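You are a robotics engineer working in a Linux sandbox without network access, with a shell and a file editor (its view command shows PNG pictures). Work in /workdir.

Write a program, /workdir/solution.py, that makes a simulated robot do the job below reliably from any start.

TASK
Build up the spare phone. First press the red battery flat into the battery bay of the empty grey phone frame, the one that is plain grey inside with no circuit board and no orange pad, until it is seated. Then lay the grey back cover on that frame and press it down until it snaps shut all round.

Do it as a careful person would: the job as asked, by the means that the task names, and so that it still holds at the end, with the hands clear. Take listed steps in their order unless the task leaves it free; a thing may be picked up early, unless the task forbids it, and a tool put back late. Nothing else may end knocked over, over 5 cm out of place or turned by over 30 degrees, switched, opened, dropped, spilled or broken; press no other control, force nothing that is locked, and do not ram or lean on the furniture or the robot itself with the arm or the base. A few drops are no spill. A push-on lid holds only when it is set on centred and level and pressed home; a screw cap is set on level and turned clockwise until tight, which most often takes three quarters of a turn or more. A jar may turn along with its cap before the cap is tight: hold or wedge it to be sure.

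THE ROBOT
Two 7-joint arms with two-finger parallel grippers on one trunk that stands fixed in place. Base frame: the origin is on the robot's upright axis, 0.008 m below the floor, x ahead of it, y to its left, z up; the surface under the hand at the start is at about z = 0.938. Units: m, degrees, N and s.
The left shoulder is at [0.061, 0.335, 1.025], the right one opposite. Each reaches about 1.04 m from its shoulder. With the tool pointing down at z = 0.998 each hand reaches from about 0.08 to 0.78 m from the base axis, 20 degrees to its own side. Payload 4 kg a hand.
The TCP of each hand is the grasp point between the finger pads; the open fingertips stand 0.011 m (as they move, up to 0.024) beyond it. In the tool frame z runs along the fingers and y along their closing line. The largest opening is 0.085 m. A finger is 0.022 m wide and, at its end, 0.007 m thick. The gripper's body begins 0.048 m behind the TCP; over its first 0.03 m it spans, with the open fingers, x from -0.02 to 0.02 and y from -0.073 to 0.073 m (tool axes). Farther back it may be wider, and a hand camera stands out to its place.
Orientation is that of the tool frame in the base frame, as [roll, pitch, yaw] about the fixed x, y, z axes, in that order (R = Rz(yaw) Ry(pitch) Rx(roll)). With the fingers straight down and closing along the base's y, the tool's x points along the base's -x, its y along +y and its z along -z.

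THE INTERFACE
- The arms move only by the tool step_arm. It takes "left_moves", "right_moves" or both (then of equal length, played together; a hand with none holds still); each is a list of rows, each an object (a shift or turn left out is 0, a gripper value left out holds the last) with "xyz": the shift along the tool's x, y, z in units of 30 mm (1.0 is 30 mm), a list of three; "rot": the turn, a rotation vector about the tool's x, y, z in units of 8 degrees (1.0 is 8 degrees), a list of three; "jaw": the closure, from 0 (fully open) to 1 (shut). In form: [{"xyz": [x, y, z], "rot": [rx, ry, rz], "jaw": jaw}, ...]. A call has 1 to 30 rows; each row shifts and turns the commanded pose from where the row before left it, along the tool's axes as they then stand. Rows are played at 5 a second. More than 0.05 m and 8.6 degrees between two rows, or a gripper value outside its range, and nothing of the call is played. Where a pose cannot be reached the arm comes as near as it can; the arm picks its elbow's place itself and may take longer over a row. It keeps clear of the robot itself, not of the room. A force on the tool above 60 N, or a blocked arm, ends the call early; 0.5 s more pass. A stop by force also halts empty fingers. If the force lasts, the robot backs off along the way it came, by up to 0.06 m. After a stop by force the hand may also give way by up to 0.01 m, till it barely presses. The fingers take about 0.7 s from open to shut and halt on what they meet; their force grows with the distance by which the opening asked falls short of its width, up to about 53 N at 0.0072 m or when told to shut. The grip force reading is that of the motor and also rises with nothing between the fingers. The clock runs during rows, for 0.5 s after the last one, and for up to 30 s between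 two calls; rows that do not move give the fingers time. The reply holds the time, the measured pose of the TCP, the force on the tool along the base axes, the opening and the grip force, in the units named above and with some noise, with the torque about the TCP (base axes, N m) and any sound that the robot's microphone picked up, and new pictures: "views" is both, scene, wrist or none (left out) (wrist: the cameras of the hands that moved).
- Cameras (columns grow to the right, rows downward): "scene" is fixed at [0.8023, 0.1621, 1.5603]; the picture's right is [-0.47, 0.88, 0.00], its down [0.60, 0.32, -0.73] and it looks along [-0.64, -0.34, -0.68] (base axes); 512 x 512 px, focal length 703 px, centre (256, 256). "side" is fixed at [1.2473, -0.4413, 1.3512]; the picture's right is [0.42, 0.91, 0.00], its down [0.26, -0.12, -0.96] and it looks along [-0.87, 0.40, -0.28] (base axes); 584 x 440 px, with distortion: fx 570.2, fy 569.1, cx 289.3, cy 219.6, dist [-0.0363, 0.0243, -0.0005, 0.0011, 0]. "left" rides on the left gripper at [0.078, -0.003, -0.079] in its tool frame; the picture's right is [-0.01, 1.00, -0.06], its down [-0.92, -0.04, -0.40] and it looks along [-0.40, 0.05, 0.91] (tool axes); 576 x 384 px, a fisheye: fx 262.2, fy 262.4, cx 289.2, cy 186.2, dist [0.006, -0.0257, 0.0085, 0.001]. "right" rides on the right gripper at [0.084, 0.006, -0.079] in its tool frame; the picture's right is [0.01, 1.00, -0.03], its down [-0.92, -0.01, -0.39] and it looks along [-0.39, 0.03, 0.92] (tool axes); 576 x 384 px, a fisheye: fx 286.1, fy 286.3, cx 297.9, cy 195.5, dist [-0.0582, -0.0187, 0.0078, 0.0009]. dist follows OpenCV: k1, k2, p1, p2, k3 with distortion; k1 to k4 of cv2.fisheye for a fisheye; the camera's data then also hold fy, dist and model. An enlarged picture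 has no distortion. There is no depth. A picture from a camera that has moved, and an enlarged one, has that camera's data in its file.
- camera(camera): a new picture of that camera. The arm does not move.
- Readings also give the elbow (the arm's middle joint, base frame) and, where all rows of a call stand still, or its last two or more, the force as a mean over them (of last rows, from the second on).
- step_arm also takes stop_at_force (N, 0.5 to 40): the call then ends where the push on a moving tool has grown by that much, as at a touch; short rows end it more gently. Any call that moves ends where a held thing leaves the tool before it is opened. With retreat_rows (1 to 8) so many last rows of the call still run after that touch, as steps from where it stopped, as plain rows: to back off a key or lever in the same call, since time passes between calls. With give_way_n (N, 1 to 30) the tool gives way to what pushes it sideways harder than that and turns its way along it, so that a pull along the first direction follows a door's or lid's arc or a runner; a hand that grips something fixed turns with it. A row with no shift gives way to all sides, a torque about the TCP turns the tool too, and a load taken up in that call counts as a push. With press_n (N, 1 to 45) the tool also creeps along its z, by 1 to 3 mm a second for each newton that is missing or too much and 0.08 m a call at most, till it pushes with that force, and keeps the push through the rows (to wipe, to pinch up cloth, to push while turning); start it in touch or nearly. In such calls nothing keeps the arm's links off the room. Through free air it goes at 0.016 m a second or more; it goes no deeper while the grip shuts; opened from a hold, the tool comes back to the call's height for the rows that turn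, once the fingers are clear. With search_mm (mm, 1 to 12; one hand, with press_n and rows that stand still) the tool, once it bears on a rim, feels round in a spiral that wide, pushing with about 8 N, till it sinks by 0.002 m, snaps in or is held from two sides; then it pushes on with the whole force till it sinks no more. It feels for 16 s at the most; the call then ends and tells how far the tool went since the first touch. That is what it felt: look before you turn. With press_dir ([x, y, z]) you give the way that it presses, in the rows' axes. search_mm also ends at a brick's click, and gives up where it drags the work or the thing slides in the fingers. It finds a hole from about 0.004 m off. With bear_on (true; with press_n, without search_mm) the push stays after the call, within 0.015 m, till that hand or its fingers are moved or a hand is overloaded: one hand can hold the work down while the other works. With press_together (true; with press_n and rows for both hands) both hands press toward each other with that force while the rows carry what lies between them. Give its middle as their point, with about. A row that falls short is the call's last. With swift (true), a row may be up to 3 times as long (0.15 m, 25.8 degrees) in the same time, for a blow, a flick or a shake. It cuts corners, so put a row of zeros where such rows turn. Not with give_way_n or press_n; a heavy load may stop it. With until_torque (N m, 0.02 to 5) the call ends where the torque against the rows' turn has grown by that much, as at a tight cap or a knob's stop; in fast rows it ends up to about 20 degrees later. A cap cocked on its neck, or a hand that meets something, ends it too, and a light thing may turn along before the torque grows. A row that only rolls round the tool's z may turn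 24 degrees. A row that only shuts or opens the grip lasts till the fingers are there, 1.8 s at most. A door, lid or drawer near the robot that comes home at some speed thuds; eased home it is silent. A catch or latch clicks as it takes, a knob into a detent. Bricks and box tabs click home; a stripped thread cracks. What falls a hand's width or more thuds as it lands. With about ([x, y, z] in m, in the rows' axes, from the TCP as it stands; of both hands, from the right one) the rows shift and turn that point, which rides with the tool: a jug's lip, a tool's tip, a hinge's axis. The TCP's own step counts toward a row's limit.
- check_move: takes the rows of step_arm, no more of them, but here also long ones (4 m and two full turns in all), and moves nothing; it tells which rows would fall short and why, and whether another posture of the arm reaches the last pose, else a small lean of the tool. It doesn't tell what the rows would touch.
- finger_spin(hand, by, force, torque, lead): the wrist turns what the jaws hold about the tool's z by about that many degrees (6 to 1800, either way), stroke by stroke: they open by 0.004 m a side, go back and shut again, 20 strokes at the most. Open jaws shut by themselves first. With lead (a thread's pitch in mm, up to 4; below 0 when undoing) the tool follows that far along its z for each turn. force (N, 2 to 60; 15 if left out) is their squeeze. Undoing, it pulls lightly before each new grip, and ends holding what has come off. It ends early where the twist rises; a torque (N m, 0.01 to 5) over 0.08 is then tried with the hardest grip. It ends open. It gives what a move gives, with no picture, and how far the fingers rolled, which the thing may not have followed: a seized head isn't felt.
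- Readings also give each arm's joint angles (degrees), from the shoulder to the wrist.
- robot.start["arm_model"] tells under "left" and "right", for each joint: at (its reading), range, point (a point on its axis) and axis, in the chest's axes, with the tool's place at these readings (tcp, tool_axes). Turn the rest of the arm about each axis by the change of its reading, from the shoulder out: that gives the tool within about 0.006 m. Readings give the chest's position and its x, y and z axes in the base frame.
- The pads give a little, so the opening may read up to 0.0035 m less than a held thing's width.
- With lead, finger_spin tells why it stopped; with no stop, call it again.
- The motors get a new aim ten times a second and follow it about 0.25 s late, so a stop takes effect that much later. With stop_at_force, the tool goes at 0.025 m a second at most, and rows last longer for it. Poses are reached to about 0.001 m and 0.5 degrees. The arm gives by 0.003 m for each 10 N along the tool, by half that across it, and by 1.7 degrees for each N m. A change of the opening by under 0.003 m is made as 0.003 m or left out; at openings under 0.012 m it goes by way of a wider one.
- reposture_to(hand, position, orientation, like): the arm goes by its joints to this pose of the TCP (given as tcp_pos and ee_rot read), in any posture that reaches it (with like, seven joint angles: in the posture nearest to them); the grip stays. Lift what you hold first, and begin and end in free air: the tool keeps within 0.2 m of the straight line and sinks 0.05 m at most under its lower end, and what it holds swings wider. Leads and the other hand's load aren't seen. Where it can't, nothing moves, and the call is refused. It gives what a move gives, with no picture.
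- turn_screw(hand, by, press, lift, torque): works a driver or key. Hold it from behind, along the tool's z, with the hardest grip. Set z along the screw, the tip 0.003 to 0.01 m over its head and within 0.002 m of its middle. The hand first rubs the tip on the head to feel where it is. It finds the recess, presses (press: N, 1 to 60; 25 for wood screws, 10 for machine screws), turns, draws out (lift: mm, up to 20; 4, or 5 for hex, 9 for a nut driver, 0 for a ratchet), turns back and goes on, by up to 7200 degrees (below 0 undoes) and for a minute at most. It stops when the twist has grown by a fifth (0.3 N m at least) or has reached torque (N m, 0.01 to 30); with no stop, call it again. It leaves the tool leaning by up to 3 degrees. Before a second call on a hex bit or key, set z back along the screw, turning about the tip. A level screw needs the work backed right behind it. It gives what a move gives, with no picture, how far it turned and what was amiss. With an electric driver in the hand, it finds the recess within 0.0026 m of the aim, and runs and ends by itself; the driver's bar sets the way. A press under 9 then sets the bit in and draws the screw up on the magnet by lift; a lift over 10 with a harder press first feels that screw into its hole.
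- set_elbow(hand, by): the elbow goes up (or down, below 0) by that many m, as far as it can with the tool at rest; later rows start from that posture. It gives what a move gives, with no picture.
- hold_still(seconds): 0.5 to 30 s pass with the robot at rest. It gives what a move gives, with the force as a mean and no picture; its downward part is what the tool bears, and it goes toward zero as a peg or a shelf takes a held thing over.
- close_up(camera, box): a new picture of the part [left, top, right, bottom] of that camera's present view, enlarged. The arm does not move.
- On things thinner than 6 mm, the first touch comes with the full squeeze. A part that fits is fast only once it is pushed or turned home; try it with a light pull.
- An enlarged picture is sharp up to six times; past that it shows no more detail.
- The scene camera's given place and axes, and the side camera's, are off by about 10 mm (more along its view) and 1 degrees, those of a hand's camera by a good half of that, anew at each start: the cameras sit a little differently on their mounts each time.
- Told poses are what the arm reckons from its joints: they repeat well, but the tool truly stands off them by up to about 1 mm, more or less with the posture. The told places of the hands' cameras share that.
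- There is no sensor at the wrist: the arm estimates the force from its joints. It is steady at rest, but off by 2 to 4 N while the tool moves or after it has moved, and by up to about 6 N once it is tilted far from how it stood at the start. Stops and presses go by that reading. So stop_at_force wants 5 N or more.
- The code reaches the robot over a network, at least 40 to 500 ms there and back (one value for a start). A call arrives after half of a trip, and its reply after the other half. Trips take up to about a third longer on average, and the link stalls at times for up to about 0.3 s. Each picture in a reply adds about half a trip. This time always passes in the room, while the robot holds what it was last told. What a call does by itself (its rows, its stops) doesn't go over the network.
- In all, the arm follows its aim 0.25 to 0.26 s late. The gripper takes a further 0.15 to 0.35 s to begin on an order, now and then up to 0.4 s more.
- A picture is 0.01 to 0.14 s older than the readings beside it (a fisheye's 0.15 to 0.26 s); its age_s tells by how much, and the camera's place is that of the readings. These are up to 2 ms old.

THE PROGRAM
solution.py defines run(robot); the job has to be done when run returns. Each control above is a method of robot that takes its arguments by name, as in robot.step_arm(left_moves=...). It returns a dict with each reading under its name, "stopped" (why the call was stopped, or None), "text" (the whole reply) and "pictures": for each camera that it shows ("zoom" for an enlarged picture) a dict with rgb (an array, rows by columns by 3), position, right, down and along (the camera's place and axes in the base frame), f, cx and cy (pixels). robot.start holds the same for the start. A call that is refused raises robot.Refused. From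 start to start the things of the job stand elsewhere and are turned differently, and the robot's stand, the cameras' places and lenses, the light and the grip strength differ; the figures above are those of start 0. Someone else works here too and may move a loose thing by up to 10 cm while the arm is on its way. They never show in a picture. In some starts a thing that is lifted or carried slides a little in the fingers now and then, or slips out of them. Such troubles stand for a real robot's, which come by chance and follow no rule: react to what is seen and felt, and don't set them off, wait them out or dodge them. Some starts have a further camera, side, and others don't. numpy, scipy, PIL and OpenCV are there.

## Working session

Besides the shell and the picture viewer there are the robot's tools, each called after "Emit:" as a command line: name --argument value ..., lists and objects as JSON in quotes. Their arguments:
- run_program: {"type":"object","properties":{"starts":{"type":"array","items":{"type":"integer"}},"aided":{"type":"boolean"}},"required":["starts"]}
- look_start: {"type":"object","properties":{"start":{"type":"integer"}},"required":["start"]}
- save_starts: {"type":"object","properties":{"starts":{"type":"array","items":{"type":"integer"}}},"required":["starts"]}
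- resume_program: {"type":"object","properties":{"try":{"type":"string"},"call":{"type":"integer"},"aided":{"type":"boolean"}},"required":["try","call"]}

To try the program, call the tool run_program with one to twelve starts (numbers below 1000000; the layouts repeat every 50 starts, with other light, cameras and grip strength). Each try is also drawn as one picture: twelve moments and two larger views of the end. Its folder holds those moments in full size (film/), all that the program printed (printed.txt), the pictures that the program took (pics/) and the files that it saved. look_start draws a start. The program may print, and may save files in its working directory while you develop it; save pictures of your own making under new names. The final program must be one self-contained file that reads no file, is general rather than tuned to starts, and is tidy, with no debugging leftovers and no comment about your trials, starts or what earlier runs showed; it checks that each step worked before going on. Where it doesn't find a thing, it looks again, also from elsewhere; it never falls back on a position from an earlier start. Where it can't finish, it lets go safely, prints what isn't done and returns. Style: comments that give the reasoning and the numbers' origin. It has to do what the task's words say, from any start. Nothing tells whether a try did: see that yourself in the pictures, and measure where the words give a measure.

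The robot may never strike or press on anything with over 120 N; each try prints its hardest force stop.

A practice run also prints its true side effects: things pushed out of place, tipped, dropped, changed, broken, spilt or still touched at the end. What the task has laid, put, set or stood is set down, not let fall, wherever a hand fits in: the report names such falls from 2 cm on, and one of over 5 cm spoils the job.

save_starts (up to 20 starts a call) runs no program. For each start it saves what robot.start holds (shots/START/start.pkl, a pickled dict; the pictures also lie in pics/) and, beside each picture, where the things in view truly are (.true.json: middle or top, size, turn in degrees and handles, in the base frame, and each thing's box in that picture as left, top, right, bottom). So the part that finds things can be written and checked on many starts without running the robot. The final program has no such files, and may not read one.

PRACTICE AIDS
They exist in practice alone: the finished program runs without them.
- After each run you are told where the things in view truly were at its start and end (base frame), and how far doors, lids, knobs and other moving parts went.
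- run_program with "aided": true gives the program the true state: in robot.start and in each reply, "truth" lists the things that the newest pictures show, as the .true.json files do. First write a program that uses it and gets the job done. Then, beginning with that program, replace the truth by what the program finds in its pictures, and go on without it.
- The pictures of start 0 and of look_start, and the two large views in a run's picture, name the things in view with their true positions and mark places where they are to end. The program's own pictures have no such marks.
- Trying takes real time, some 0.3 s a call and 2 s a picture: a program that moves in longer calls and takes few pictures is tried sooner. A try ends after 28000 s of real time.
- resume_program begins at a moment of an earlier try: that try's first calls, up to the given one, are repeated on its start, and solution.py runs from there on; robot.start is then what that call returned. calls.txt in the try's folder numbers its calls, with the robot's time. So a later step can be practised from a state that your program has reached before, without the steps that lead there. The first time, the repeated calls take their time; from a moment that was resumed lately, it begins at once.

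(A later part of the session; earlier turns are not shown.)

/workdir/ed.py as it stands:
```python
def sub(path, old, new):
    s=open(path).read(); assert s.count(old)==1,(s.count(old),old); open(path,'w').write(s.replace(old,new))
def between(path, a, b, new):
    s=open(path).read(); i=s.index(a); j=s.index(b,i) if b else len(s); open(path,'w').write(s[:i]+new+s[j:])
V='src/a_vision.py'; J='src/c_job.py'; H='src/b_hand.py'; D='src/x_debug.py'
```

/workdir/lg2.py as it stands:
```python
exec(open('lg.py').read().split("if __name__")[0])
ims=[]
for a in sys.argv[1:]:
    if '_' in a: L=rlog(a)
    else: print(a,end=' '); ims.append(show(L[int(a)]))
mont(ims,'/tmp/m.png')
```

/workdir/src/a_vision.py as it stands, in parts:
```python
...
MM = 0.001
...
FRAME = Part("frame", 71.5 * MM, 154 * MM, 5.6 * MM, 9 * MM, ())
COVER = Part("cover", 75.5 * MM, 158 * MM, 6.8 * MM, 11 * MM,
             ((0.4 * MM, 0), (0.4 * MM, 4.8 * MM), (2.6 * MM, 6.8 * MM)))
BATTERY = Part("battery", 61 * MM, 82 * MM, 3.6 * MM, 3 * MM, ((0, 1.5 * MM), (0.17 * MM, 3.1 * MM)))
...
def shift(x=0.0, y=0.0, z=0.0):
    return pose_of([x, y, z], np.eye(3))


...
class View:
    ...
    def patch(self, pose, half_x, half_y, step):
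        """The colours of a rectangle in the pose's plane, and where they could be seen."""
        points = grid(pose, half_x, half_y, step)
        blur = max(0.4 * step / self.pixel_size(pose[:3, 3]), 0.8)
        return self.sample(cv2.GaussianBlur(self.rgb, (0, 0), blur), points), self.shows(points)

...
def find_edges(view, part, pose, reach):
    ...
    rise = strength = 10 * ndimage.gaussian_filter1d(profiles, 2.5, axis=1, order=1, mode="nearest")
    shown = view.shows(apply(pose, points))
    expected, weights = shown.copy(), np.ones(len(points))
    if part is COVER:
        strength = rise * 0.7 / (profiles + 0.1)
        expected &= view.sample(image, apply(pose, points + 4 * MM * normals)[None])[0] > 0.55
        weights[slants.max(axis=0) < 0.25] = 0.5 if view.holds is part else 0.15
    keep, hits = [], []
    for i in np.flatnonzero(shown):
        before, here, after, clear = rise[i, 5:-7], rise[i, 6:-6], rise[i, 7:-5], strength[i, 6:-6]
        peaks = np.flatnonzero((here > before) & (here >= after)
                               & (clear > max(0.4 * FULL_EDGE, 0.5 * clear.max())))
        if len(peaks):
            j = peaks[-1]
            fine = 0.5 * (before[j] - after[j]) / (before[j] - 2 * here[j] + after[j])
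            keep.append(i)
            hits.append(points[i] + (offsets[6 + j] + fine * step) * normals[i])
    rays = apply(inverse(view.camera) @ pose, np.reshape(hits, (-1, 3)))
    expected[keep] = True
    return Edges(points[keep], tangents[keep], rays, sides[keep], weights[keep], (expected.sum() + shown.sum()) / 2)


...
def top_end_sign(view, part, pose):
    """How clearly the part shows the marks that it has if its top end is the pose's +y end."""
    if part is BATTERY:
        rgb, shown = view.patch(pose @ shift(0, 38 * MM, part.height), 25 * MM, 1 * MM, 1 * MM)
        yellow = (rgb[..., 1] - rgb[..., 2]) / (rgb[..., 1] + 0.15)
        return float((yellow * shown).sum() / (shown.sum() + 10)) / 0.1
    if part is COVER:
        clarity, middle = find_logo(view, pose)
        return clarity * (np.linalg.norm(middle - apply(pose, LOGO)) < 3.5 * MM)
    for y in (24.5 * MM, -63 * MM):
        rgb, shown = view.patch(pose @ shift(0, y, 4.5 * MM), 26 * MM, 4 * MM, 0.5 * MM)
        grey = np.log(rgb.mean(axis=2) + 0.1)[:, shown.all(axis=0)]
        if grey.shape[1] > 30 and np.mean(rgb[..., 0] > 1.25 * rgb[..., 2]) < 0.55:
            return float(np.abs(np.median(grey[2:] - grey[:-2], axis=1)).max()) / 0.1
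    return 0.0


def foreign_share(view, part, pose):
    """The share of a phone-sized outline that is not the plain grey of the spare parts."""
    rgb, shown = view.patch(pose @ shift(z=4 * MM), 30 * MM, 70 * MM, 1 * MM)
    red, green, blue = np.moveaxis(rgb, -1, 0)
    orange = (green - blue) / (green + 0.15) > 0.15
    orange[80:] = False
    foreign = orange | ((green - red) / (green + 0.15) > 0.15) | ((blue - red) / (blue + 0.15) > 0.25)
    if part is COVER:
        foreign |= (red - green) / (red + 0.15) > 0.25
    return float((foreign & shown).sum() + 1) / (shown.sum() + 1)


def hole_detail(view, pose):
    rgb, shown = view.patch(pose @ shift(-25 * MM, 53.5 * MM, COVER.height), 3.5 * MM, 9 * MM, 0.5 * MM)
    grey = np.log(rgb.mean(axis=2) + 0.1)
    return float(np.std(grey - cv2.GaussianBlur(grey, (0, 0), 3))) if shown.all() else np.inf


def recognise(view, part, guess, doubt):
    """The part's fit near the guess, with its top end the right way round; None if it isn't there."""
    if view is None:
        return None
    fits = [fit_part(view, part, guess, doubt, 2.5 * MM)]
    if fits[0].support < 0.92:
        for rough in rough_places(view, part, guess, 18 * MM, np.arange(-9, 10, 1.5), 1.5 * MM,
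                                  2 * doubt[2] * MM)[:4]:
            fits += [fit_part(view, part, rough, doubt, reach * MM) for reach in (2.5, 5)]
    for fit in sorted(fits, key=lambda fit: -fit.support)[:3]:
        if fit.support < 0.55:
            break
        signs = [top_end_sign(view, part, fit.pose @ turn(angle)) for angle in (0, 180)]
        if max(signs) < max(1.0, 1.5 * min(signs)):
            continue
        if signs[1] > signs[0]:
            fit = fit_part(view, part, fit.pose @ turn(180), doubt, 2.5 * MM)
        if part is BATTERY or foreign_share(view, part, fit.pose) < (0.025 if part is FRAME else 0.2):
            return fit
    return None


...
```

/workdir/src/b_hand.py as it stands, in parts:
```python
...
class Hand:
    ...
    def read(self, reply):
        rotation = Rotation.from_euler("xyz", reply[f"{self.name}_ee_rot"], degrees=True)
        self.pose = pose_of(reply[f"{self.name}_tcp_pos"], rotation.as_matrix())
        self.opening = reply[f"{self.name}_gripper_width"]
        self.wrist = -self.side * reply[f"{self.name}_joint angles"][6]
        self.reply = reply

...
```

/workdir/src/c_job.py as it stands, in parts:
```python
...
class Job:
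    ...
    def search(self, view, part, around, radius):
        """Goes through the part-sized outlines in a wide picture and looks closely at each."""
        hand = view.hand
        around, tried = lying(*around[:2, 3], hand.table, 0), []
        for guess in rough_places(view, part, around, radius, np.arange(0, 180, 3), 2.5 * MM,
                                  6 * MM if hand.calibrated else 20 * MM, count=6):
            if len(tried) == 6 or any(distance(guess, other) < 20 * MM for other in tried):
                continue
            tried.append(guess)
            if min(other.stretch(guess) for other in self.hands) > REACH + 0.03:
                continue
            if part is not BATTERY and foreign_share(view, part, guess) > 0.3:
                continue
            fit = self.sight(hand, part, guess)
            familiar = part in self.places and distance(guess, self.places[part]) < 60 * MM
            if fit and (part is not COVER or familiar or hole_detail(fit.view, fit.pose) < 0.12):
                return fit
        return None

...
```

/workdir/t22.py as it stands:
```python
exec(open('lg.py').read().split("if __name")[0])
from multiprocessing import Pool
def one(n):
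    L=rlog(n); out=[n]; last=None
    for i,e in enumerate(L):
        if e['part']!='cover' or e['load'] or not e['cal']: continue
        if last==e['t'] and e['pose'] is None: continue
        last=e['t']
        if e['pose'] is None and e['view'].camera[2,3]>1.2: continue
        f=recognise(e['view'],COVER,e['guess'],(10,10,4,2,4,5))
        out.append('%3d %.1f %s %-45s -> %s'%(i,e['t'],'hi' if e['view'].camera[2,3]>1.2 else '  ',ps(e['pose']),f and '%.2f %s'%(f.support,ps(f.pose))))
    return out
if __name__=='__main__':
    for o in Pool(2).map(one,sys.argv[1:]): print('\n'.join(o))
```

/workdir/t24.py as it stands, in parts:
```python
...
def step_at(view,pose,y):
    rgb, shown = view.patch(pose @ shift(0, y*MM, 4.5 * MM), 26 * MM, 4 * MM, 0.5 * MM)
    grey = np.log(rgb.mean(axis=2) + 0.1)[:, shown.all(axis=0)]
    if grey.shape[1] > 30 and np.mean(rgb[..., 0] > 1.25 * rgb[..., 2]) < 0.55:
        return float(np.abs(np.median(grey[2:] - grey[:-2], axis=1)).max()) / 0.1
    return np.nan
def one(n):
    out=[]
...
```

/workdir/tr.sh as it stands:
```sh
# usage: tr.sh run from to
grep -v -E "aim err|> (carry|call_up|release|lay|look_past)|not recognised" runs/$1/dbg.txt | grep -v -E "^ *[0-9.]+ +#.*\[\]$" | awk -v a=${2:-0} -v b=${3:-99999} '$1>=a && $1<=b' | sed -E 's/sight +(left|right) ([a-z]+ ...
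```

View /tmp/m.png

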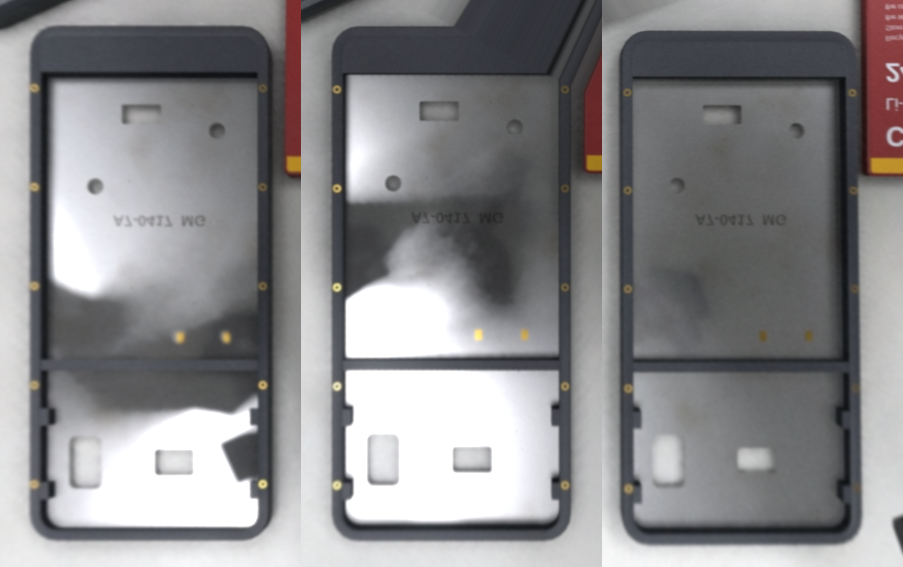

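```bash
cd /workdir && cp -r src /tmp/src_before && python3 t22.py 019_start4 021_start6 022_start7 022_start8 022_start14 023_start13 023_start11 023_start10 > /tmp/t22_before.txt; python3 - <<'E'
exec(open('ed.py').read())
sub(V,'''    for y in (24.5 * MM, -63 * MM):
''','''    steps = []
    for y in (24.5 * MM, -63 * MM):
''')
sub(V,'''            return float(np.abs(np.median(grey[2:] - grey[:-2], axis=1)).max()) / 0.1
    return 0.0
''','''            steps.append(np.abs(np.median(grey[2:] - grey[:-2], axis=1)).max())
    return float(np.mean(steps or 0)) / 0.1
''')
between(V,'def foreign_share','def hole_detail','''MOST_FOREIGN = {FRAME: 0.025, COVER: 0.2, BATTERY: 0.4}


def foreign_share(view, part, pose):
    """The share of the part's face that shows colours which the part doesn't have."""
    rgb, shown = view.patch(pose @ shift(z=4 * MM), part.width / 2 - 6 * MM, part.length / 2 - 7 * MM, 1 * MM)
    red, green, blue = np.moveaxis(rgb, -1, 0)
    if part is BATTERY:
        foreign = (red - 2 * green + blue) / (red + 0.15) < 0.1
    else:
        orange = (green - blue) / (green + 0.15) > 0.15
        orange[80:] = False
        foreign = orange | ((green - red) / (green + 0.15) > 0.15) | ((blue - red) / (blue + 0.15) > 0.25)
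    if part is COVER:
        foreign |= (red - green) / (red + 0.15) > 0.25
    return float((foreign & shown).sum() + 1) / (shown.sum() + 1)


''')
sub(V,"if part is BATTERY or foreign_share(view, part, fit.pose) < (0.025 if part is FRAME else 0.2):","if foreign_share(view, part, fit.pose) < MOST_FOREIGN[part]:")
sub(J,"if part is not BATTERY and foreign_share(view, part, guess) > 0.3:","if foreign_share(view, part, guess) > MOST_FOREIGN[part] + 0.25:")
sub(V,"    for i in np.flatnonzero(shown):\n","    for i in np.flatnonzero(expected):\n")
sub(V,"    expected[keep] = True\n","")
E
python3 t22.py 019_start4 021_start6 022_start7 022_start8 022_start14 023_start13 023_start11 023_start10 > /tmp/t22_after.txt; paste -d'\n' /tmp/t22_before.txt /tmp/t22_after.txt | awk 'NR%2==1{a=$0; next} {split(a,x,"->"); split($0,y,"->"); if (x[2]=="") print a; else print substr(a,1,14) x[2] " ==> " y[2]}'
```

```text
019_start4
 34 303.0    [ 0.98 [486.52 -241.73 921.08 y-166.06 t0.21] ==>  0.98 [486.52 -241.73 921.08 y-166.06 t0.21]
 36 326.3    [ 1.00 [412.06 -63.51 924.06 y167.02 t4.70] ==>  0.83 [411.94 -63.59 924.24 y167.11 t4.60]
 37 328.4    N 0.98 [412.38 -63.60 924.13 y166.99 t4.69] ==>  0.81 [412.33 -63.62 924.26 y167.03 t4.66]
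 56 341.0 hi [ 1.00 [411.67 -63.95 925.20 y166.96 t4.09] ==>  0.95 [411.67 -63.95 925.27 y166.96 t4.12]
 57 356.9    N 0.93 [412.13 -63.94 924.17 y167.12 t4.65] ==>  0.80 [412.12 -63.58 924.40 y167.02 t4.69]
 76 371.1 hi [ 1.00 [411.53 -63.62 925.62 y166.94 t4.03] ==>  0.95 [411.53 -63.62 925.65 y166.95 t4.08]
 77 387.2    N 0.98 [412.19 -63.45 924.22 y167.02 t4.63] ==>  0.82 [409.91 -62.12 925.95 y167.27 t4.37]
 96 401.5 hi [ 1.00 [411.66 -63.68 925.16 y166.98 t4.14] ==>  0.95 [411.68 -63.68 925.19 y166.97 t4.15]
 97 417.5    [ 0.98 [412.06 -63.87 923.91 y167.08 t4.72] ==>  0.81 [412.14 -63.61 923.89 y166.98 t4.83]
 98 419.5    N 0.99 [412.22 -63.55 924.15 y167.06 t4.67] ==>  0.83 [412.20 -63.56 924.21 y167.07 t4.68]
021_start6
 44 352.7    [ 1.00 [521.61 -212.35 925.68 y168.33 t0.21] ==>  1.00 [521.61 -212.35 925.68 y168.33 t0.21]
 45 379.0    [ 1.00 [566.73 -127.69 928.71 y-93.18 t2.23] ==>  0.90 [566.64 -127.69 928.68 y-93.18 t2.27]
 47 384.1    [ 1.00 [566.53 -127.69 928.44 y-93.21 t2.25] ==>  0.91 [566.47 -127.69 928.42 y-93.21 t2.27]
 48 410.7    [ 0.96 [588.07 -7.93 929.49 y-101.51 t4.42] ==>  0.91 [588.44 -8.05 929.67 y-101.44 t4.59]
 49 413.4    [ 1.00 [588.34 -8.18 929.57 y-101.43 t4.54] ==>  0.91 [588.40 -8.22 929.69 y-101.44 t4.56]
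 50 415.3    [ 1.00 [587.89 -8.02 929.51 y-101.43 t4.53] ==>  0.91 [587.92 -8.02 929.50 y-101.41 t4.56]
 51 437.8    [ 0.98 [584.20 11.93 928.60 y-94.61 t4.59] ==>  0.95 [584.22 11.92 928.61 y-94.60 t4.59]
 52 439.8    [ 0.98 [584.25 11.58 928.79 y-94.58 t4.58] ==>  0.95 [584.27 11.58 928.80 y-94.57 t4.59]
 53 441.7    [ 0.98 [584.28 11.58 928.78 y-94.57 t4.55] ==>  0.95 [584.28 11.57 928.80 y-94.57 t4.55]
 54 463.8    [ 0.97 [584.77 -33.35 931.03 y-106.96 t5.43] ==>  0.87 [584.81 -33.41 931.18 y-106.98 t5.42]
 55 466.4    [ 0.93 [584.93 -33.33 930.68 y-106.88 t5.03] ==>  0.84 [584.98 -33.34 930.87 y-106.88 t5.36]
 56 468.4    [ 0.93 [584.72 -33.20 930.72 y-106.85 t5.28] ==>  0.85 [584.80 -33.26 930.95 y-106.88 t5.45]
 57 490.8    [ 1.00 [583.87 -41.75 931.53 y-97.64 t3.48] ==>  1.00 [583.88 -41.75 931.52 y-97.63 t3.49]
 58 492.8    [ 0.99 [584.17 -41.74 931.90 y-97.49 t3.44] ==>  0.99 [584.17 -41.73 931.90 y-97.49 t3.46]
 59 494.7    [ 0.99 [584.05 -41.87 931.83 y-97.50 t3.33] ==>  0.99 [584.05 -41.86 931.84 y-97.50 t3.36]
 60 517.6    [ 0.91 [587.17 -54.66 934.88 y-96.88 t4.34] ==>  0.85 [584.75 -54.40 934.90 y-96.91 t4.52]
 61 520.1    [ 0.92 [584.96 -55.34 930.50 y-97.34 t3.00] ==>  0.80 [584.96 -55.42 930.58 y-97.39 t3.63]
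 62 521.9    [ 0.91 [584.99 -55.47 930.68 y-97.33 t3.12] ==>  0.85 [584.76 -54.48 934.78 y-96.92 t4.62]
 67 586.3    [ 1.00 [578.55 -45.35 926.83 y-97.00 t0.19] ==>  0.99 [578.55 -45.35 926.82 y-97.00 t0.19]
022_start7
 36 282.4    [ 1.00 [481.30 -227.55 932.80 y-170.63 t0.21] ==>  1.00 [481.30 -227.55 932.80 y-170.63 t0.21]
 37 304.9    [ 1.00 [489.46 -197.02 933.08 y-140.70 t0.20] ==>  1.00 [489.46 -197.02 933.08 y-140.70 t0.20]
 38 307.4    [ 1.00 [489.00 -196.93 932.68 y-140.64 t0.06] ==>  1.00 [489.00 -196.93 932.68 y-140.64 t0.06]
 40 314.9    [ 1.00 [488.95 -196.88 932.71 y-140.62 t0.06] ==>  1.00 [488.95 -196.88 932.71 y-140.62 t0.06]
 41 337.0    N 0.92 [476.44 -49.67 938.31 y-51.26 t4.74] ==>  0.90 [476.42 -49.57 938.55 y-51.21 t4.74]
 42 337.0    [ 0.83 [476.87 -49.75 937.50 y-51.60 t4.82] ==>  0.84 [476.60 -49.67 938.12 y-51.37 t4.77]
 43 340.5    N 0.86 [476.84 -49.70 937.34 y-51.73 t4.87] ==>  0.84 [476.52 -49.58 938.14 y-51.45 t4.75]
 57 354.1 hi [ 0.86 [477.97 -48.86 934.07 y-51.39 t5.00] ==>  0.70 [477.21 -49.54 936.62 y-51.30 t4.74]
 58 365.4    N 0.89 [476.92 -49.92 937.11 y-51.68 t4.83] ==>  0.78 [476.78 -49.85 937.53 y-51.55 t4.77]
 72 380.7 hi [ 0.93 [479.23 -48.09 935.69 y-51.44 t4.11] ==>  None
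 73 393.3    N 0.89 [476.94 -50.06 937.82 y-51.75 t4.87] ==>  0.82 [476.83 -50.01 938.13 y-51.65 t4.83]
 87 407.8 hi [ 0.90 [477.38 -49.71 936.78 y-51.41 t4.55] ==>  0.83 [476.85 -50.04 937.71 y-51.36 t4.63]
 88 419.2    N 0.87 [476.88 -50.00 937.32 y-51.70 t4.87] ==>  0.81 [476.75 -49.95 937.68 y-51.58 t4.82]
102 434.6 hi [ 0.90 [477.32 -49.47 936.69 y-51.40 t4.56] ==>  0.83 [476.76 -49.82 937.71 y-51.32 t4.70]
103 447.1    N 0.89 [476.65 -50.05 937.17 y-51.68 t4.84] ==>  0.80 [476.61 -50.02 937.32 y-51.63 t4.85]
120 461.2 hi [ 0.95 [476.30 -48.91 938.72 y-50.49 t3.53] ==>  0.82 [477.32 -50.04 937.84 y-51.12 t4.50]
121 475.2    N 0.96 [476.14 -49.57 938.49 y-51.19 t4.80] ==>  0.81 [476.65 -49.62 937.57 y-51.58 t4.84]
135 490.7 hi [ 0.93 [479.17 -47.94 935.20 y-51.49 t4.02] ==>  0.70 [477.23 -49.47 936.57 y-51.32 t4.68]
136 502.0    N 0.89 [476.71 -49.88 937.06 y-51.69 t4.83] ==>  0.80 [476.60 -49.82 937.41 y-51.58 t4.78]
022_start8
 49 323.7    [ 1.00 [476.26 -242.16 931.01 y-167.93 t0.09] ==>  1.00 [476.26 -242.16 931.01 y-167.93 t0.09]
 50 344.7    [ 0.84 [453.74 -139.41 934.40 y-112.74 t4.30] ==>  0.92 [453.71 -139.34 934.44 y-112.68 t4.24]
 51 347.2    [ 0.98 [453.60 -139.38 934.39 y-112.95 t4.62] ==>  0.93 [453.64 -139.40 934.37 y-112.97 t4.63]
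 52 349.3    [ 0.99 [451.71 -139.31 933.36 y-112.71 t4.22] ==>  0.95 [451.66 -139.32 933.31 y-112.71 t4.24]
 53 350.8    [ 0.97 [453.61 -139.58 934.00 y-112.96 t4.60] ==>  0.95 [453.66 -139.55 934.13 y-112.93 t4.59]
 54 370.9    [ 0.98 [452.31 -61.18 936.90 y-53.56 t0.30] ==>  0.88 [452.37 -61.15 937.05 y-53.51 t0.48]
 55 373.4    [ 0.87 [451.90 -61.87 936.70 y-53.49 t0.36] ==>  0.88 [451.90 -61.88 936.73 y-53.48 t0.39]
 56 375.5    [ 0.87 [452.45 -61.14 936.97 y-53.62 t0.16] ==>  0.87 [451.92 -61.69 936.67 y-53.50 t0.44]
 57 377.6    [ 0.87 [451.95 -61.37 937.19 y-53.58 t0.24] ==>  0.86 [451.94 -61.38 937.21 y-53.57 t0.26]
 68 386.3 hi [ 0.96 [452.44 -61.73 936.22 y-53.58 t0.86] ==>  0.86 [452.44 -61.73 936.28 y-53.58 t0.85]
 69 400.5    [ 0.87 [451.69 -61.83 936.76 y-53.49 t0.34] ==>  0.88 [451.68 -61.84 936.78 y-53.48 t0.37]
 70 402.6    [ 0.84 [451.44 -61.82 936.48 y-53.52 t0.39] ==>  0.87 [451.48 -61.79 936.52 y-53.51 t0.39]
 81 411.3 hi [ 0.96 [452.52 -61.94 936.23 y-53.58 t0.84] ==>  0.86 [452.49 -61.97 936.30 y-53.58 t0.86]
 82 425.4    [ 0.88 [451.72 -61.80 936.81 y-53.47 t0.37] ==>  0.88 [451.71 -61.81 936.84 y-53.46 t0.40]
 83 427.4    [ 0.87 [451.67 -62.00 936.68 y-53.52 t0.38] ==>  0.87 [451.66 -62.01 936.71 y-53.51 t0.40]
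 94 436.2 hi [ 0.96 [452.45 -61.92 935.88 y-53.60 t0.83] ==>  0.86 [452.45 -61.92 935.97 y-53.59 t0.82]
 95 450.2    [ 0.88 [451.78 -61.74 936.61 y-53.49 t0.36] ==>  0.88 [451.78 -61.75 936.64 y-53.48 t0.39]
 96 452.4    [ 0.88 [451.75 -61.88 936.76 y-53.51 t0.37] ==>  0.88 [451.75 -61.89 936.79 y-53.50 t0.40]
 97 474.4    [ 0.94 [429.17 -16.75 934.95 y-35.71 t4.52] ==>  0.86 [429.28 -16.66 935.07 y-35.72 t4.52]
 98 476.5    N 0.76 [428.50 -17.69 934.36 y-35.90 t4.47] ==>  0.84 [429.14 -16.92 934.75 y-35.77 t4.51]
113 490.2 hi [ 0.91 [429.54 -18.38 937.35 y-35.57 t4.16] ==>  0.82 [429.58 -17.18 934.34 y-35.91 t5.00]
114 504.1    N 0.85 [429.04 -16.90 934.79 y-35.73 t4.51] ==>  0.85 [428.94 -17.01 934.72 y-35.76 t4.49]
129 516.9 hi [ 0.90 [429.36 -18.96 938.74 y-35.42 t4.15] ==>  0.83 [429.46 -17.14 934.18 y-35.90 t4.99]
130 530.8    [ 0.83 [427.82 -17.70 932.01 y-35.22 t4.91] ==>  0.84 [429.13 -17.22 934.83 y-35.74 t4.53]
131 532.9    [ 0.84 [427.84 -17.23 932.17 y-35.26 t4.94] ==>  0.84 [429.09 -16.81 934.90 y-35.77 t4.50]
132 553.3    [ 0.88 [469.45 -18.36 935.91 y-26.77 t2.78] ==>  0.86 [469.51 -18.09 936.19 y-26.62 t4.03]
133 554.8    [ 0.86 [469.39 -18.38 935.72 y-26.79 t2.75] ==>  0.85 [469.50 -18.03 936.01 y-26.63 t3.96]
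134 556.3    [ 0.86 [469.27 -18.29 935.74 y-26.77 t2.72] ==>  0.85 [469.37 -17.95 936.03 y-26.61 t4.00]
135 577.9    N 1.00 [465.78 -36.35 935.68 y-22.71 t5.46] ==>  0.89 [465.95 -36.31 935.96 y-22.76 t5.40]
152 591.1 hi [ 0.91 [465.95 -37.10 936.23 y-22.92 t5.33] ==>  0.82 [466.11 -36.87 935.30 y-23.03 t5.59]
153 604.3    [ 0.86 [466.28 -36.30 936.41 y-22.81 t5.13] ==>  0.87 [466.27 -36.31 936.38 y-22.81 t5.13]
154 606.5    [ 0.88 [466.20 -36.35 936.05 y-22.84 t5.13] ==>  0.87 [466.18 -36.37 936.01 y-22.84 t5.14]
155 628.6    [ 1.00 [480.54 -40.37 936.35 y-30.28 t3.10] ==>  1.00 [480.54 -40.37 936.35 y-30.28 t3.10]
156 630.1    [ 0.97 [480.58 -40.38 936.27 y-30.28 t3.05] ==>  0.97 [480.58 -40.38 936.27 y-30.28 t3.05]
157 631.6    [ 0.95 [480.18 -40.57 936.39 y-30.27 t3.36] ==>  0.94 [480.23 -40.53 936.39 y-30.27 t3.23]
160 664.9    [ 1.00 [481.93 -42.71 932.50 y-29.49 t0.42] ==>  1.00 [481.93 -42.71 932.50 y-29.49 t0.42]
022_start14
 40 281.4    [ 1.00 [443.21 -215.91 936.82 y168.40 t0.13] ==>  1.00 [443.21 -215.91 936.82 y168.40 t0.13]
 41 304.3    [ 0.90 [356.20 -64.63 939.38 y-157.89 t3.09] ==>  0.79 [356.23 -64.65 939.45 y-157.90 t3.04]
 43 309.3    [ 0.89 [356.39 -64.67 939.35 y-157.89 t3.09] ==>  0.78 [356.42 -64.70 939.44 y-157.88 t3.08]
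 44 333.3    [ 0.99 [426.54 -23.15 941.53 y-161.62 t3.94] ==>  0.93 [426.53 -23.16 941.56 y-161.62 t3.91]
 45 335.6    [ 0.99 [426.85 -23.30 941.52 y-161.62 t4.01] ==>  0.93 [426.86 -23.30 941.51 y-161.62 t4.03]
 46 337.4    [ 0.99 [426.59 -23.15 941.57 y-161.63 t3.88] ==>  0.93 [426.61 -23.15 941.63 y-161.64 t4.01]
 47 357.8    [ 0.99 [472.47 -36.08 940.49 y-159.42 t4.38] ==>  0.90 [472.50 -36.14 940.46 y-159.42 t4.38]
 48 360.2    [ 0.99 [472.27 -35.71 940.87 y-159.57 t4.40] ==>  0.90 [472.27 -35.68 940.85 y-159.59 t4.42]
 49 362.5    [ 0.99 [472.40 -35.75 940.74 y-159.58 t4.41] ==>  0.90 [472.44 -35.80 940.71 y-159.58 t4.44]
 50 385.3    [ 0.95 [391.43 -41.22 940.52 y-162.66 t2.91] ==>  0.85 [391.35 -41.44 940.64 y-162.64 t4.01]
 51 387.1    [ 0.93 [391.22 -41.19 940.40 y-162.66 t3.12] ==>  0.84 [391.12 -41.27 940.71 y-162.65 t4.43]
 52 388.9    [ 0.92 [391.35 -41.02 940.49 y-162.63 t3.06] ==>  0.85 [391.30 -41.51 940.59 y-162.61 t4.50]
 53 410.6    [ 0.96 [416.95 -41.18 941.60 y-161.16 t4.70] ==>  0.81 [417.13 -41.23 941.90 y-161.16 t4.59]
 54 413.1    [ 0.96 [417.31 -41.82 941.22 y-161.20 t4.44] ==>  0.80 [417.25 -41.35 941.58 y-161.13 t4.63]
 55 415.5    [ 0.92 [416.16 -40.91 937.79 y-161.23 t3.84] ==>  0.81 [417.64 -41.47 942.20 y-161.19 t4.51]
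 56 437.9    [ 0.96 [446.51 -47.95 941.43 y-166.05 t4.53] ==>  0.82 [446.47 -47.95 941.52 y-166.03 t4.54]
 57 440.3    [ 0.94 [446.65 -48.26 941.36 y-165.90 t4.55] ==>  0.83 [446.56 -47.90 941.38 y-166.04 t4.52]
 58 442.7    [ 0.94 [446.65 -48.18 941.41 y-165.90 t4.55] ==>  0.83 [446.55 -47.88 941.48 y-166.01 t4.52]
 68 482.4 hi [ 0.97 [510.25 -199.32 936.00 y-165.97 t0.29] ==>  0.97 [510.25 -199.32 936.00 y-165.97 t0.29]
 70 494.2    [ 1.00 [511.11 -200.31 936.67 y-166.00 t0.07] ==>  1.00 [511.11 -200.31 936.67 y-166.00 t0.07]
 80 531.9 hi [ 0.97 [510.28 -199.51 935.82 y-166.16 t0.43] ==>  0.97 [510.28 -199.51 935.82 y-166.16 t0.43]
 82 543.5    [ 1.00 [510.83 -200.71 936.71 y-166.11 t0.09] ==>  1.00 [510.83 -200.71 936.71 y-166.11 t0.09]
 91 571.6    N None ==>  None
 92 571.6    [ 0.86 [508.18 -64.41 938.03 y-163.55 t1.74] ==>  0.87 [508.68 -63.56 936.54 y-164.24 t0.29]
 93 576.0    [ 0.85 [508.20 -64.45 937.89 y-163.74 t1.19] ==>  0.88 [508.60 -64.04 936.60 y-164.16 t0.09]
 94 578.5    [ 0.87 [508.41 -64.38 937.83 y-163.76 t1.10] ==>  0.87 [508.75 -63.92 936.64 y-164.17 t0.18]
 95 581.0    [ 0.87 [508.14 -64.57 937.82 y-163.74 t1.12] ==>  0.88 [508.51 -64.15 936.61 y-164.15 t0.13]
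 98 588.4 hi [ 0.99 [507.21 -63.15 936.38 y-164.12 t0.13] ==>  0.88 [507.23 -63.20 936.41 y-164.06 t0.25]
100 599.9    [ 0.86 [508.12 -64.29 937.85 y-163.76 t1.12] ==>  0.88 [508.51 -63.87 936.56 y-164.19 t0.19]
101 618.9    [ 0.82 [516.37 -91.12 938.07 y-163.37 t1.65] ==>  0.91 [516.77 -90.43 936.54 y-163.91 t0.04]
103 624.6    [ 0.84 [516.42 -91.14 937.60 y-163.59 t0.97] ==>  0.91 [516.62 -90.67 936.76 y-163.93 t0.05]
106 660.3    [ 1.00 [424.08 -41.48 937.97 y-165.39 t0.06] ==>  0.99 [424.08 -41.48 937.97 y-165.39 t0.05]
023_start13
 63 403.3    [ 1.00 [445.70 -228.23 921.79 y176.00 t0.54] ==>  1.00 [445.70 -228.23 921.79 y176.00 t0.54]
 65 422.1 hi [ 1.00 [447.05 -228.96 923.28 y176.20 t1.11] ==>  1.00 [447.05 -228.96 923.28 y176.20 t1.11]
 67 441.9    [ 1.00 [445.61 -228.31 921.91 y176.01 t0.54] ==>  1.00 [445.61 -228.31 921.91 y176.01 t0.54]
 68 468.4    [ 0.94 [367.32 -78.85 921.78 y19.47 t0.42] ==>  0.81 [367.38 -79.16 921.63 y19.32 t0.81]
 70 482.7    [ 0.86 [366.23 -78.95 920.08 y19.97 t2.03] ==>  0.80 [366.87 -79.07 922.09 y20.17 t0.73]
 74 501.1 hi [ 0.97 [608.41 -372.13 924.79 y-177.14 t0.57] ==>  0.97 [608.41 -372.13 924.79 y-177.14 t0.57]
 75 501.1 hi [ 1.00 [368.91 -79.64 921.53 y19.52 t0.54] ==>  0.84 [368.85 -79.62 921.36 y19.55 t0.43]
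 77 514.7    [ 0.87 [366.19 -78.83 919.83 y19.89 t2.10] ==>  0.80 [366.81 -78.94 922.12 y20.24 t0.55]
 78 542.9    [ 0.98 [393.19 -151.96 922.12 y20.52 t0.43] ==>  0.91 [393.21 -151.90 922.13 y20.42 t0.43]
 80 555.4    [ 1.00 [392.46 -152.54 921.80 y19.56 t0.56] ==>  0.92 [392.44 -152.52 921.76 y19.58 t0.62]
 84 583.8    [ 1.00 [392.81 -152.18 922.50 y20.20 t0.43] ==>  0.92 [392.84 -152.20 922.51 y20.15 t0.46]
 85 606.0    [ 0.86 [431.09 -66.09 922.77 y19.67 t0.84] ==>  0.72 [431.08 -66.05 923.40 y20.00 t1.64]
 86 608.3    [ 0.86 [430.98 -65.98 922.60 y19.74 t1.15] ==>  0.72 [430.94 -65.95 923.26 y20.02 t1.61]
 88 611.1    [ 0.86 [431.04 -66.18 922.49 y19.75 t1.28] ==>  0.76 [431.36 -65.92 925.63 y19.84 t3.22]
 98 642.8    [ 0.86 [431.23 -65.82 925.10 y19.03 t2.84] ==>  0.72 [430.68 -66.12 923.29 y20.03 t1.44]
100 645.6    [ 0.86 [430.65 -66.17 922.83 y19.76 t1.24] ==>  0.72 [430.67 -66.22 923.50 y20.07 t1.39]
110 676.2    [ 0.92 [431.14 -66.31 926.22 y19.81 t3.89] ==>  0.72 [430.66 -66.56 923.40 y20.30 t2.17]
112 679.0    [ 0.85 [430.93 -66.53 922.65 y19.90 t0.96] ==>  0.75 [431.19 -66.34 925.60 y20.03 t3.40]
121 710.4    [ 0.86 [429.80 -66.40 922.71 y20.09 t1.01] ==>  0.72 [429.98 -66.32 924.59 y20.22 t1.99]
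123 713.2    [ 0.85 [429.89 -66.59 922.51 y20.08 t0.79] ==>  0.72 [429.94 -66.54 923.35 y20.37 t1.51]
023_start11
023_start10
 36 253.6    [ 1.00 [505.64 -232.27 937.47 y158.92 t0.15] ==>  1.00 [505.64 -232.27 937.47 y158.92 t0.15]
 37 275.7    [ 1.00 [524.11 -13.45 938.05 y-137.30 t0.44] ==>  0.95 [523.93 -13.29 938.12 y-137.35 t0.41]
 39 283.1    [ 1.00 [523.16 -12.78 937.41 y-137.33 t0.21] ==>  0.99 [523.16 -12.78 937.41 y-137.33 t0.21]
 40 310.5    [ 1.00 [575.58 -69.06 937.45 y-137.55 t0.15] ==>  0.99 [575.57 -69.05 937.45 y-137.55 t0.15]
 42 314.3    [ 1.00 [575.50 -69.13 937.50 y-137.54 t0.19] ==>  0.99 [575.50 -69.12 937.50 y-137.54 t0.19]
 43 335.4    [ 0.99 [477.29 -57.73 942.58 y-139.49 t3.83] ==>  0.94 [477.29 -57.76 942.63 y-139.49 t3.81]
 44 337.4    [ 0.98 [476.96 -57.66 942.34 y-139.46 t3.78] ==>  0.93 [476.96 -57.68 942.38 y-139.47 t3.77]
 46 339.0    [ 0.99 [476.62 -57.12 941.97 y-139.57 t3.64] ==>  0.94 [476.65 -57.16 941.99 y-139.56 t3.65]
 47 358.7    [ 0.95 [480.24 -41.68 940.88 y-137.41 t4.36] ==>  0.92 [480.33 -41.79 940.92 y-137.38 t4.39]
 48 360.6    [ 0.98 [478.62 -39.77 939.84 y-137.72 t4.02] ==>  0.93 [480.04 -41.66 940.78 y-137.37 t4.37]
 50 362.9    [ 0.99 [478.83 -39.91 939.88 y-137.71 t3.98] ==>  0.93 [480.16 -41.73 940.84 y-137.37 t4.32]
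 51 385.1    [ 0.83 [425.37 -100.15 940.41 y-135.53 t2.86] ==>  0.80 [426.37 -101.67 940.59 y-135.52 t5.46]
 52 387.2    [ 0.82 [425.20 -100.15 940.54 y-135.52 t2.55] ==>  0.83 [426.23 -101.73 940.82 y-135.52 t5.29]
 54 389.6    [ 0.84 [425.10 -100.10 940.51 y-135.54 t2.78] ==>  0.84 [426.12 -101.62 940.85 y-135.53 t5.23]
 55 410.5    [ 0.95 [464.26 -62.79 945.39 y-136.52 t3.39] ==>  0.95 [465.88 -63.29 943.48 y-135.45 t4.29]
 56 412.5    [ 0.99 [464.49 -62.97 945.54 y-136.53 t3.46] ==>  0.99 [464.49 -62.97 945.54 y-136.53 t3.46]
 58 414.7    [ 0.98 [464.49 -63.02 945.45 y-136.54 t3.30] ==>  0.98 [464.49 -63.02 945.45 y-136.54 t3.30]
 68 441.1 hi [ 1.00 [468.53 -61.49 942.01 y-135.66 t4.06] ==>  0.86 [468.66 -61.28 941.85 y-135.83 t4.52]
 69 454.4    [ 0.88 [467.53 -62.72 943.88 y-136.27 t3.79] ==>  0.88 [467.78 -61.80 941.78 y-135.71 t4.43]
 71 456.6    [ 0.90 [467.76 -61.53 941.53 y-135.70 t4.48] ==>  0.83 [467.87 -61.60 941.50 y-135.65 t4.59]
 72 476.6    [ 0.92 [458.42 -68.48 942.08 y-138.93 t4.45] ==>  0.92 [458.42 -68.48 942.08 y-138.93 t4.45]
 73 478.5    [ 0.92 [458.39 -68.23 942.23 y-138.95 t4.46] ==>  0.92 [458.39 -68.23 942.23 y-138.95 t4.46]
 75 480.1    [ 0.92 [458.33 -68.12 942.27 y-138.93 t4.48] ==>  0.92 [458.32 -68.12 942.28 y-138.93 t4.48]
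 78 507.9    [ 1.00 [461.54 -66.23 938.49 y-136.49 t0.22] ==>  1.00 [461.54 -66.23 938.49 y-136.49 t0.22]
```

```bash
cd /workdir && sh tr.sh 023_start13 572 645; python3 lg2.py 023_start13 85 88 021_start6 60 61
```

```text
 572.3 see left frame -> Fit(1.00 [442.42 -51.79 922.46 y21.28 t0.29])
 572.3 see right cover -> Fit(1.00 [394.42 -153.03 921.86 y19.28 t0.54])
 581.5 see left frame -> Fit(1.00 [439.87 -52.19 921.86 y21.27 t0.25])
 581.5 > pick  cover Fit(1.00 [439.87 -52.19 921.86 y21.27 t0.25])
 583.8 see left cover -> Fit(1.00 [392.81 -152.18 922.50 y20.20 t0.43])
 583.8 room [22 22 22 22 22 22  6  6  6  6  6  6  6  6  6  6  6  6  6  6  6]
 583.8 room [ 9  9  9  9  9  9  9  9  9  9  9  9  9  9  9  9 10 22 22 22 22]
 591.9 touch 0.35
 597.0 DROP cover -11.9 -10.4 -2.4
 601.0 PRINT Looking again: the cover slipped out of the fingers.
 606.0 see left cover -> Fit(0.86 [431.09 -66.09 922.77 y19.67 t0.84])
 608.3 see left cover -> Fit(0.86 [430.98 -65.98 922.60 y19.74 t1.15])
 608.3 see left frame -> None
 608.3 rests_in_seat  cover -> False
 608.3 > pick  cover None
 611.1 see left cover -> Fit(0.86 [431.04 -66.18 922.49 y19.75 t1.28])
 611.1 room [0 0 0 0 0 0 0 0 0 0 0 0 0 0 0 0 0 0 0 0 0]
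 618.5 touch 6.65
 618.5 > shove cover [431.04 -66.18 922.49 y19.75 t1.28] rel [-13.31 -9.83 0.70 y-1.53 t1.33]
 618.5 PRINT Looking again: the cover is hemmed in.
 618.5 > survey 
 627.9 see left frame -> None
 627.9 see left frame -> None
 627.9 see left frame -> None
 627.9 see left frame -> None
 627.9 see right frame -> None
 627.9 see right frame -> None
 627.9 see right frame -> None
 627.9 see right frame -> None
 627.9 see right cover -> Fit(0.96 [432.35 -66.95 931.08 y18.98 t3.46])
 642.8 see left cover -> Fit(0.86 [431.23 -65.82 925.10 y19.03 t2.84])
 642.8 see left frame -> None
 642.8 rests_in_seat  cover -> False
 642.8 > pick  cover None
85 88 60 61 
```

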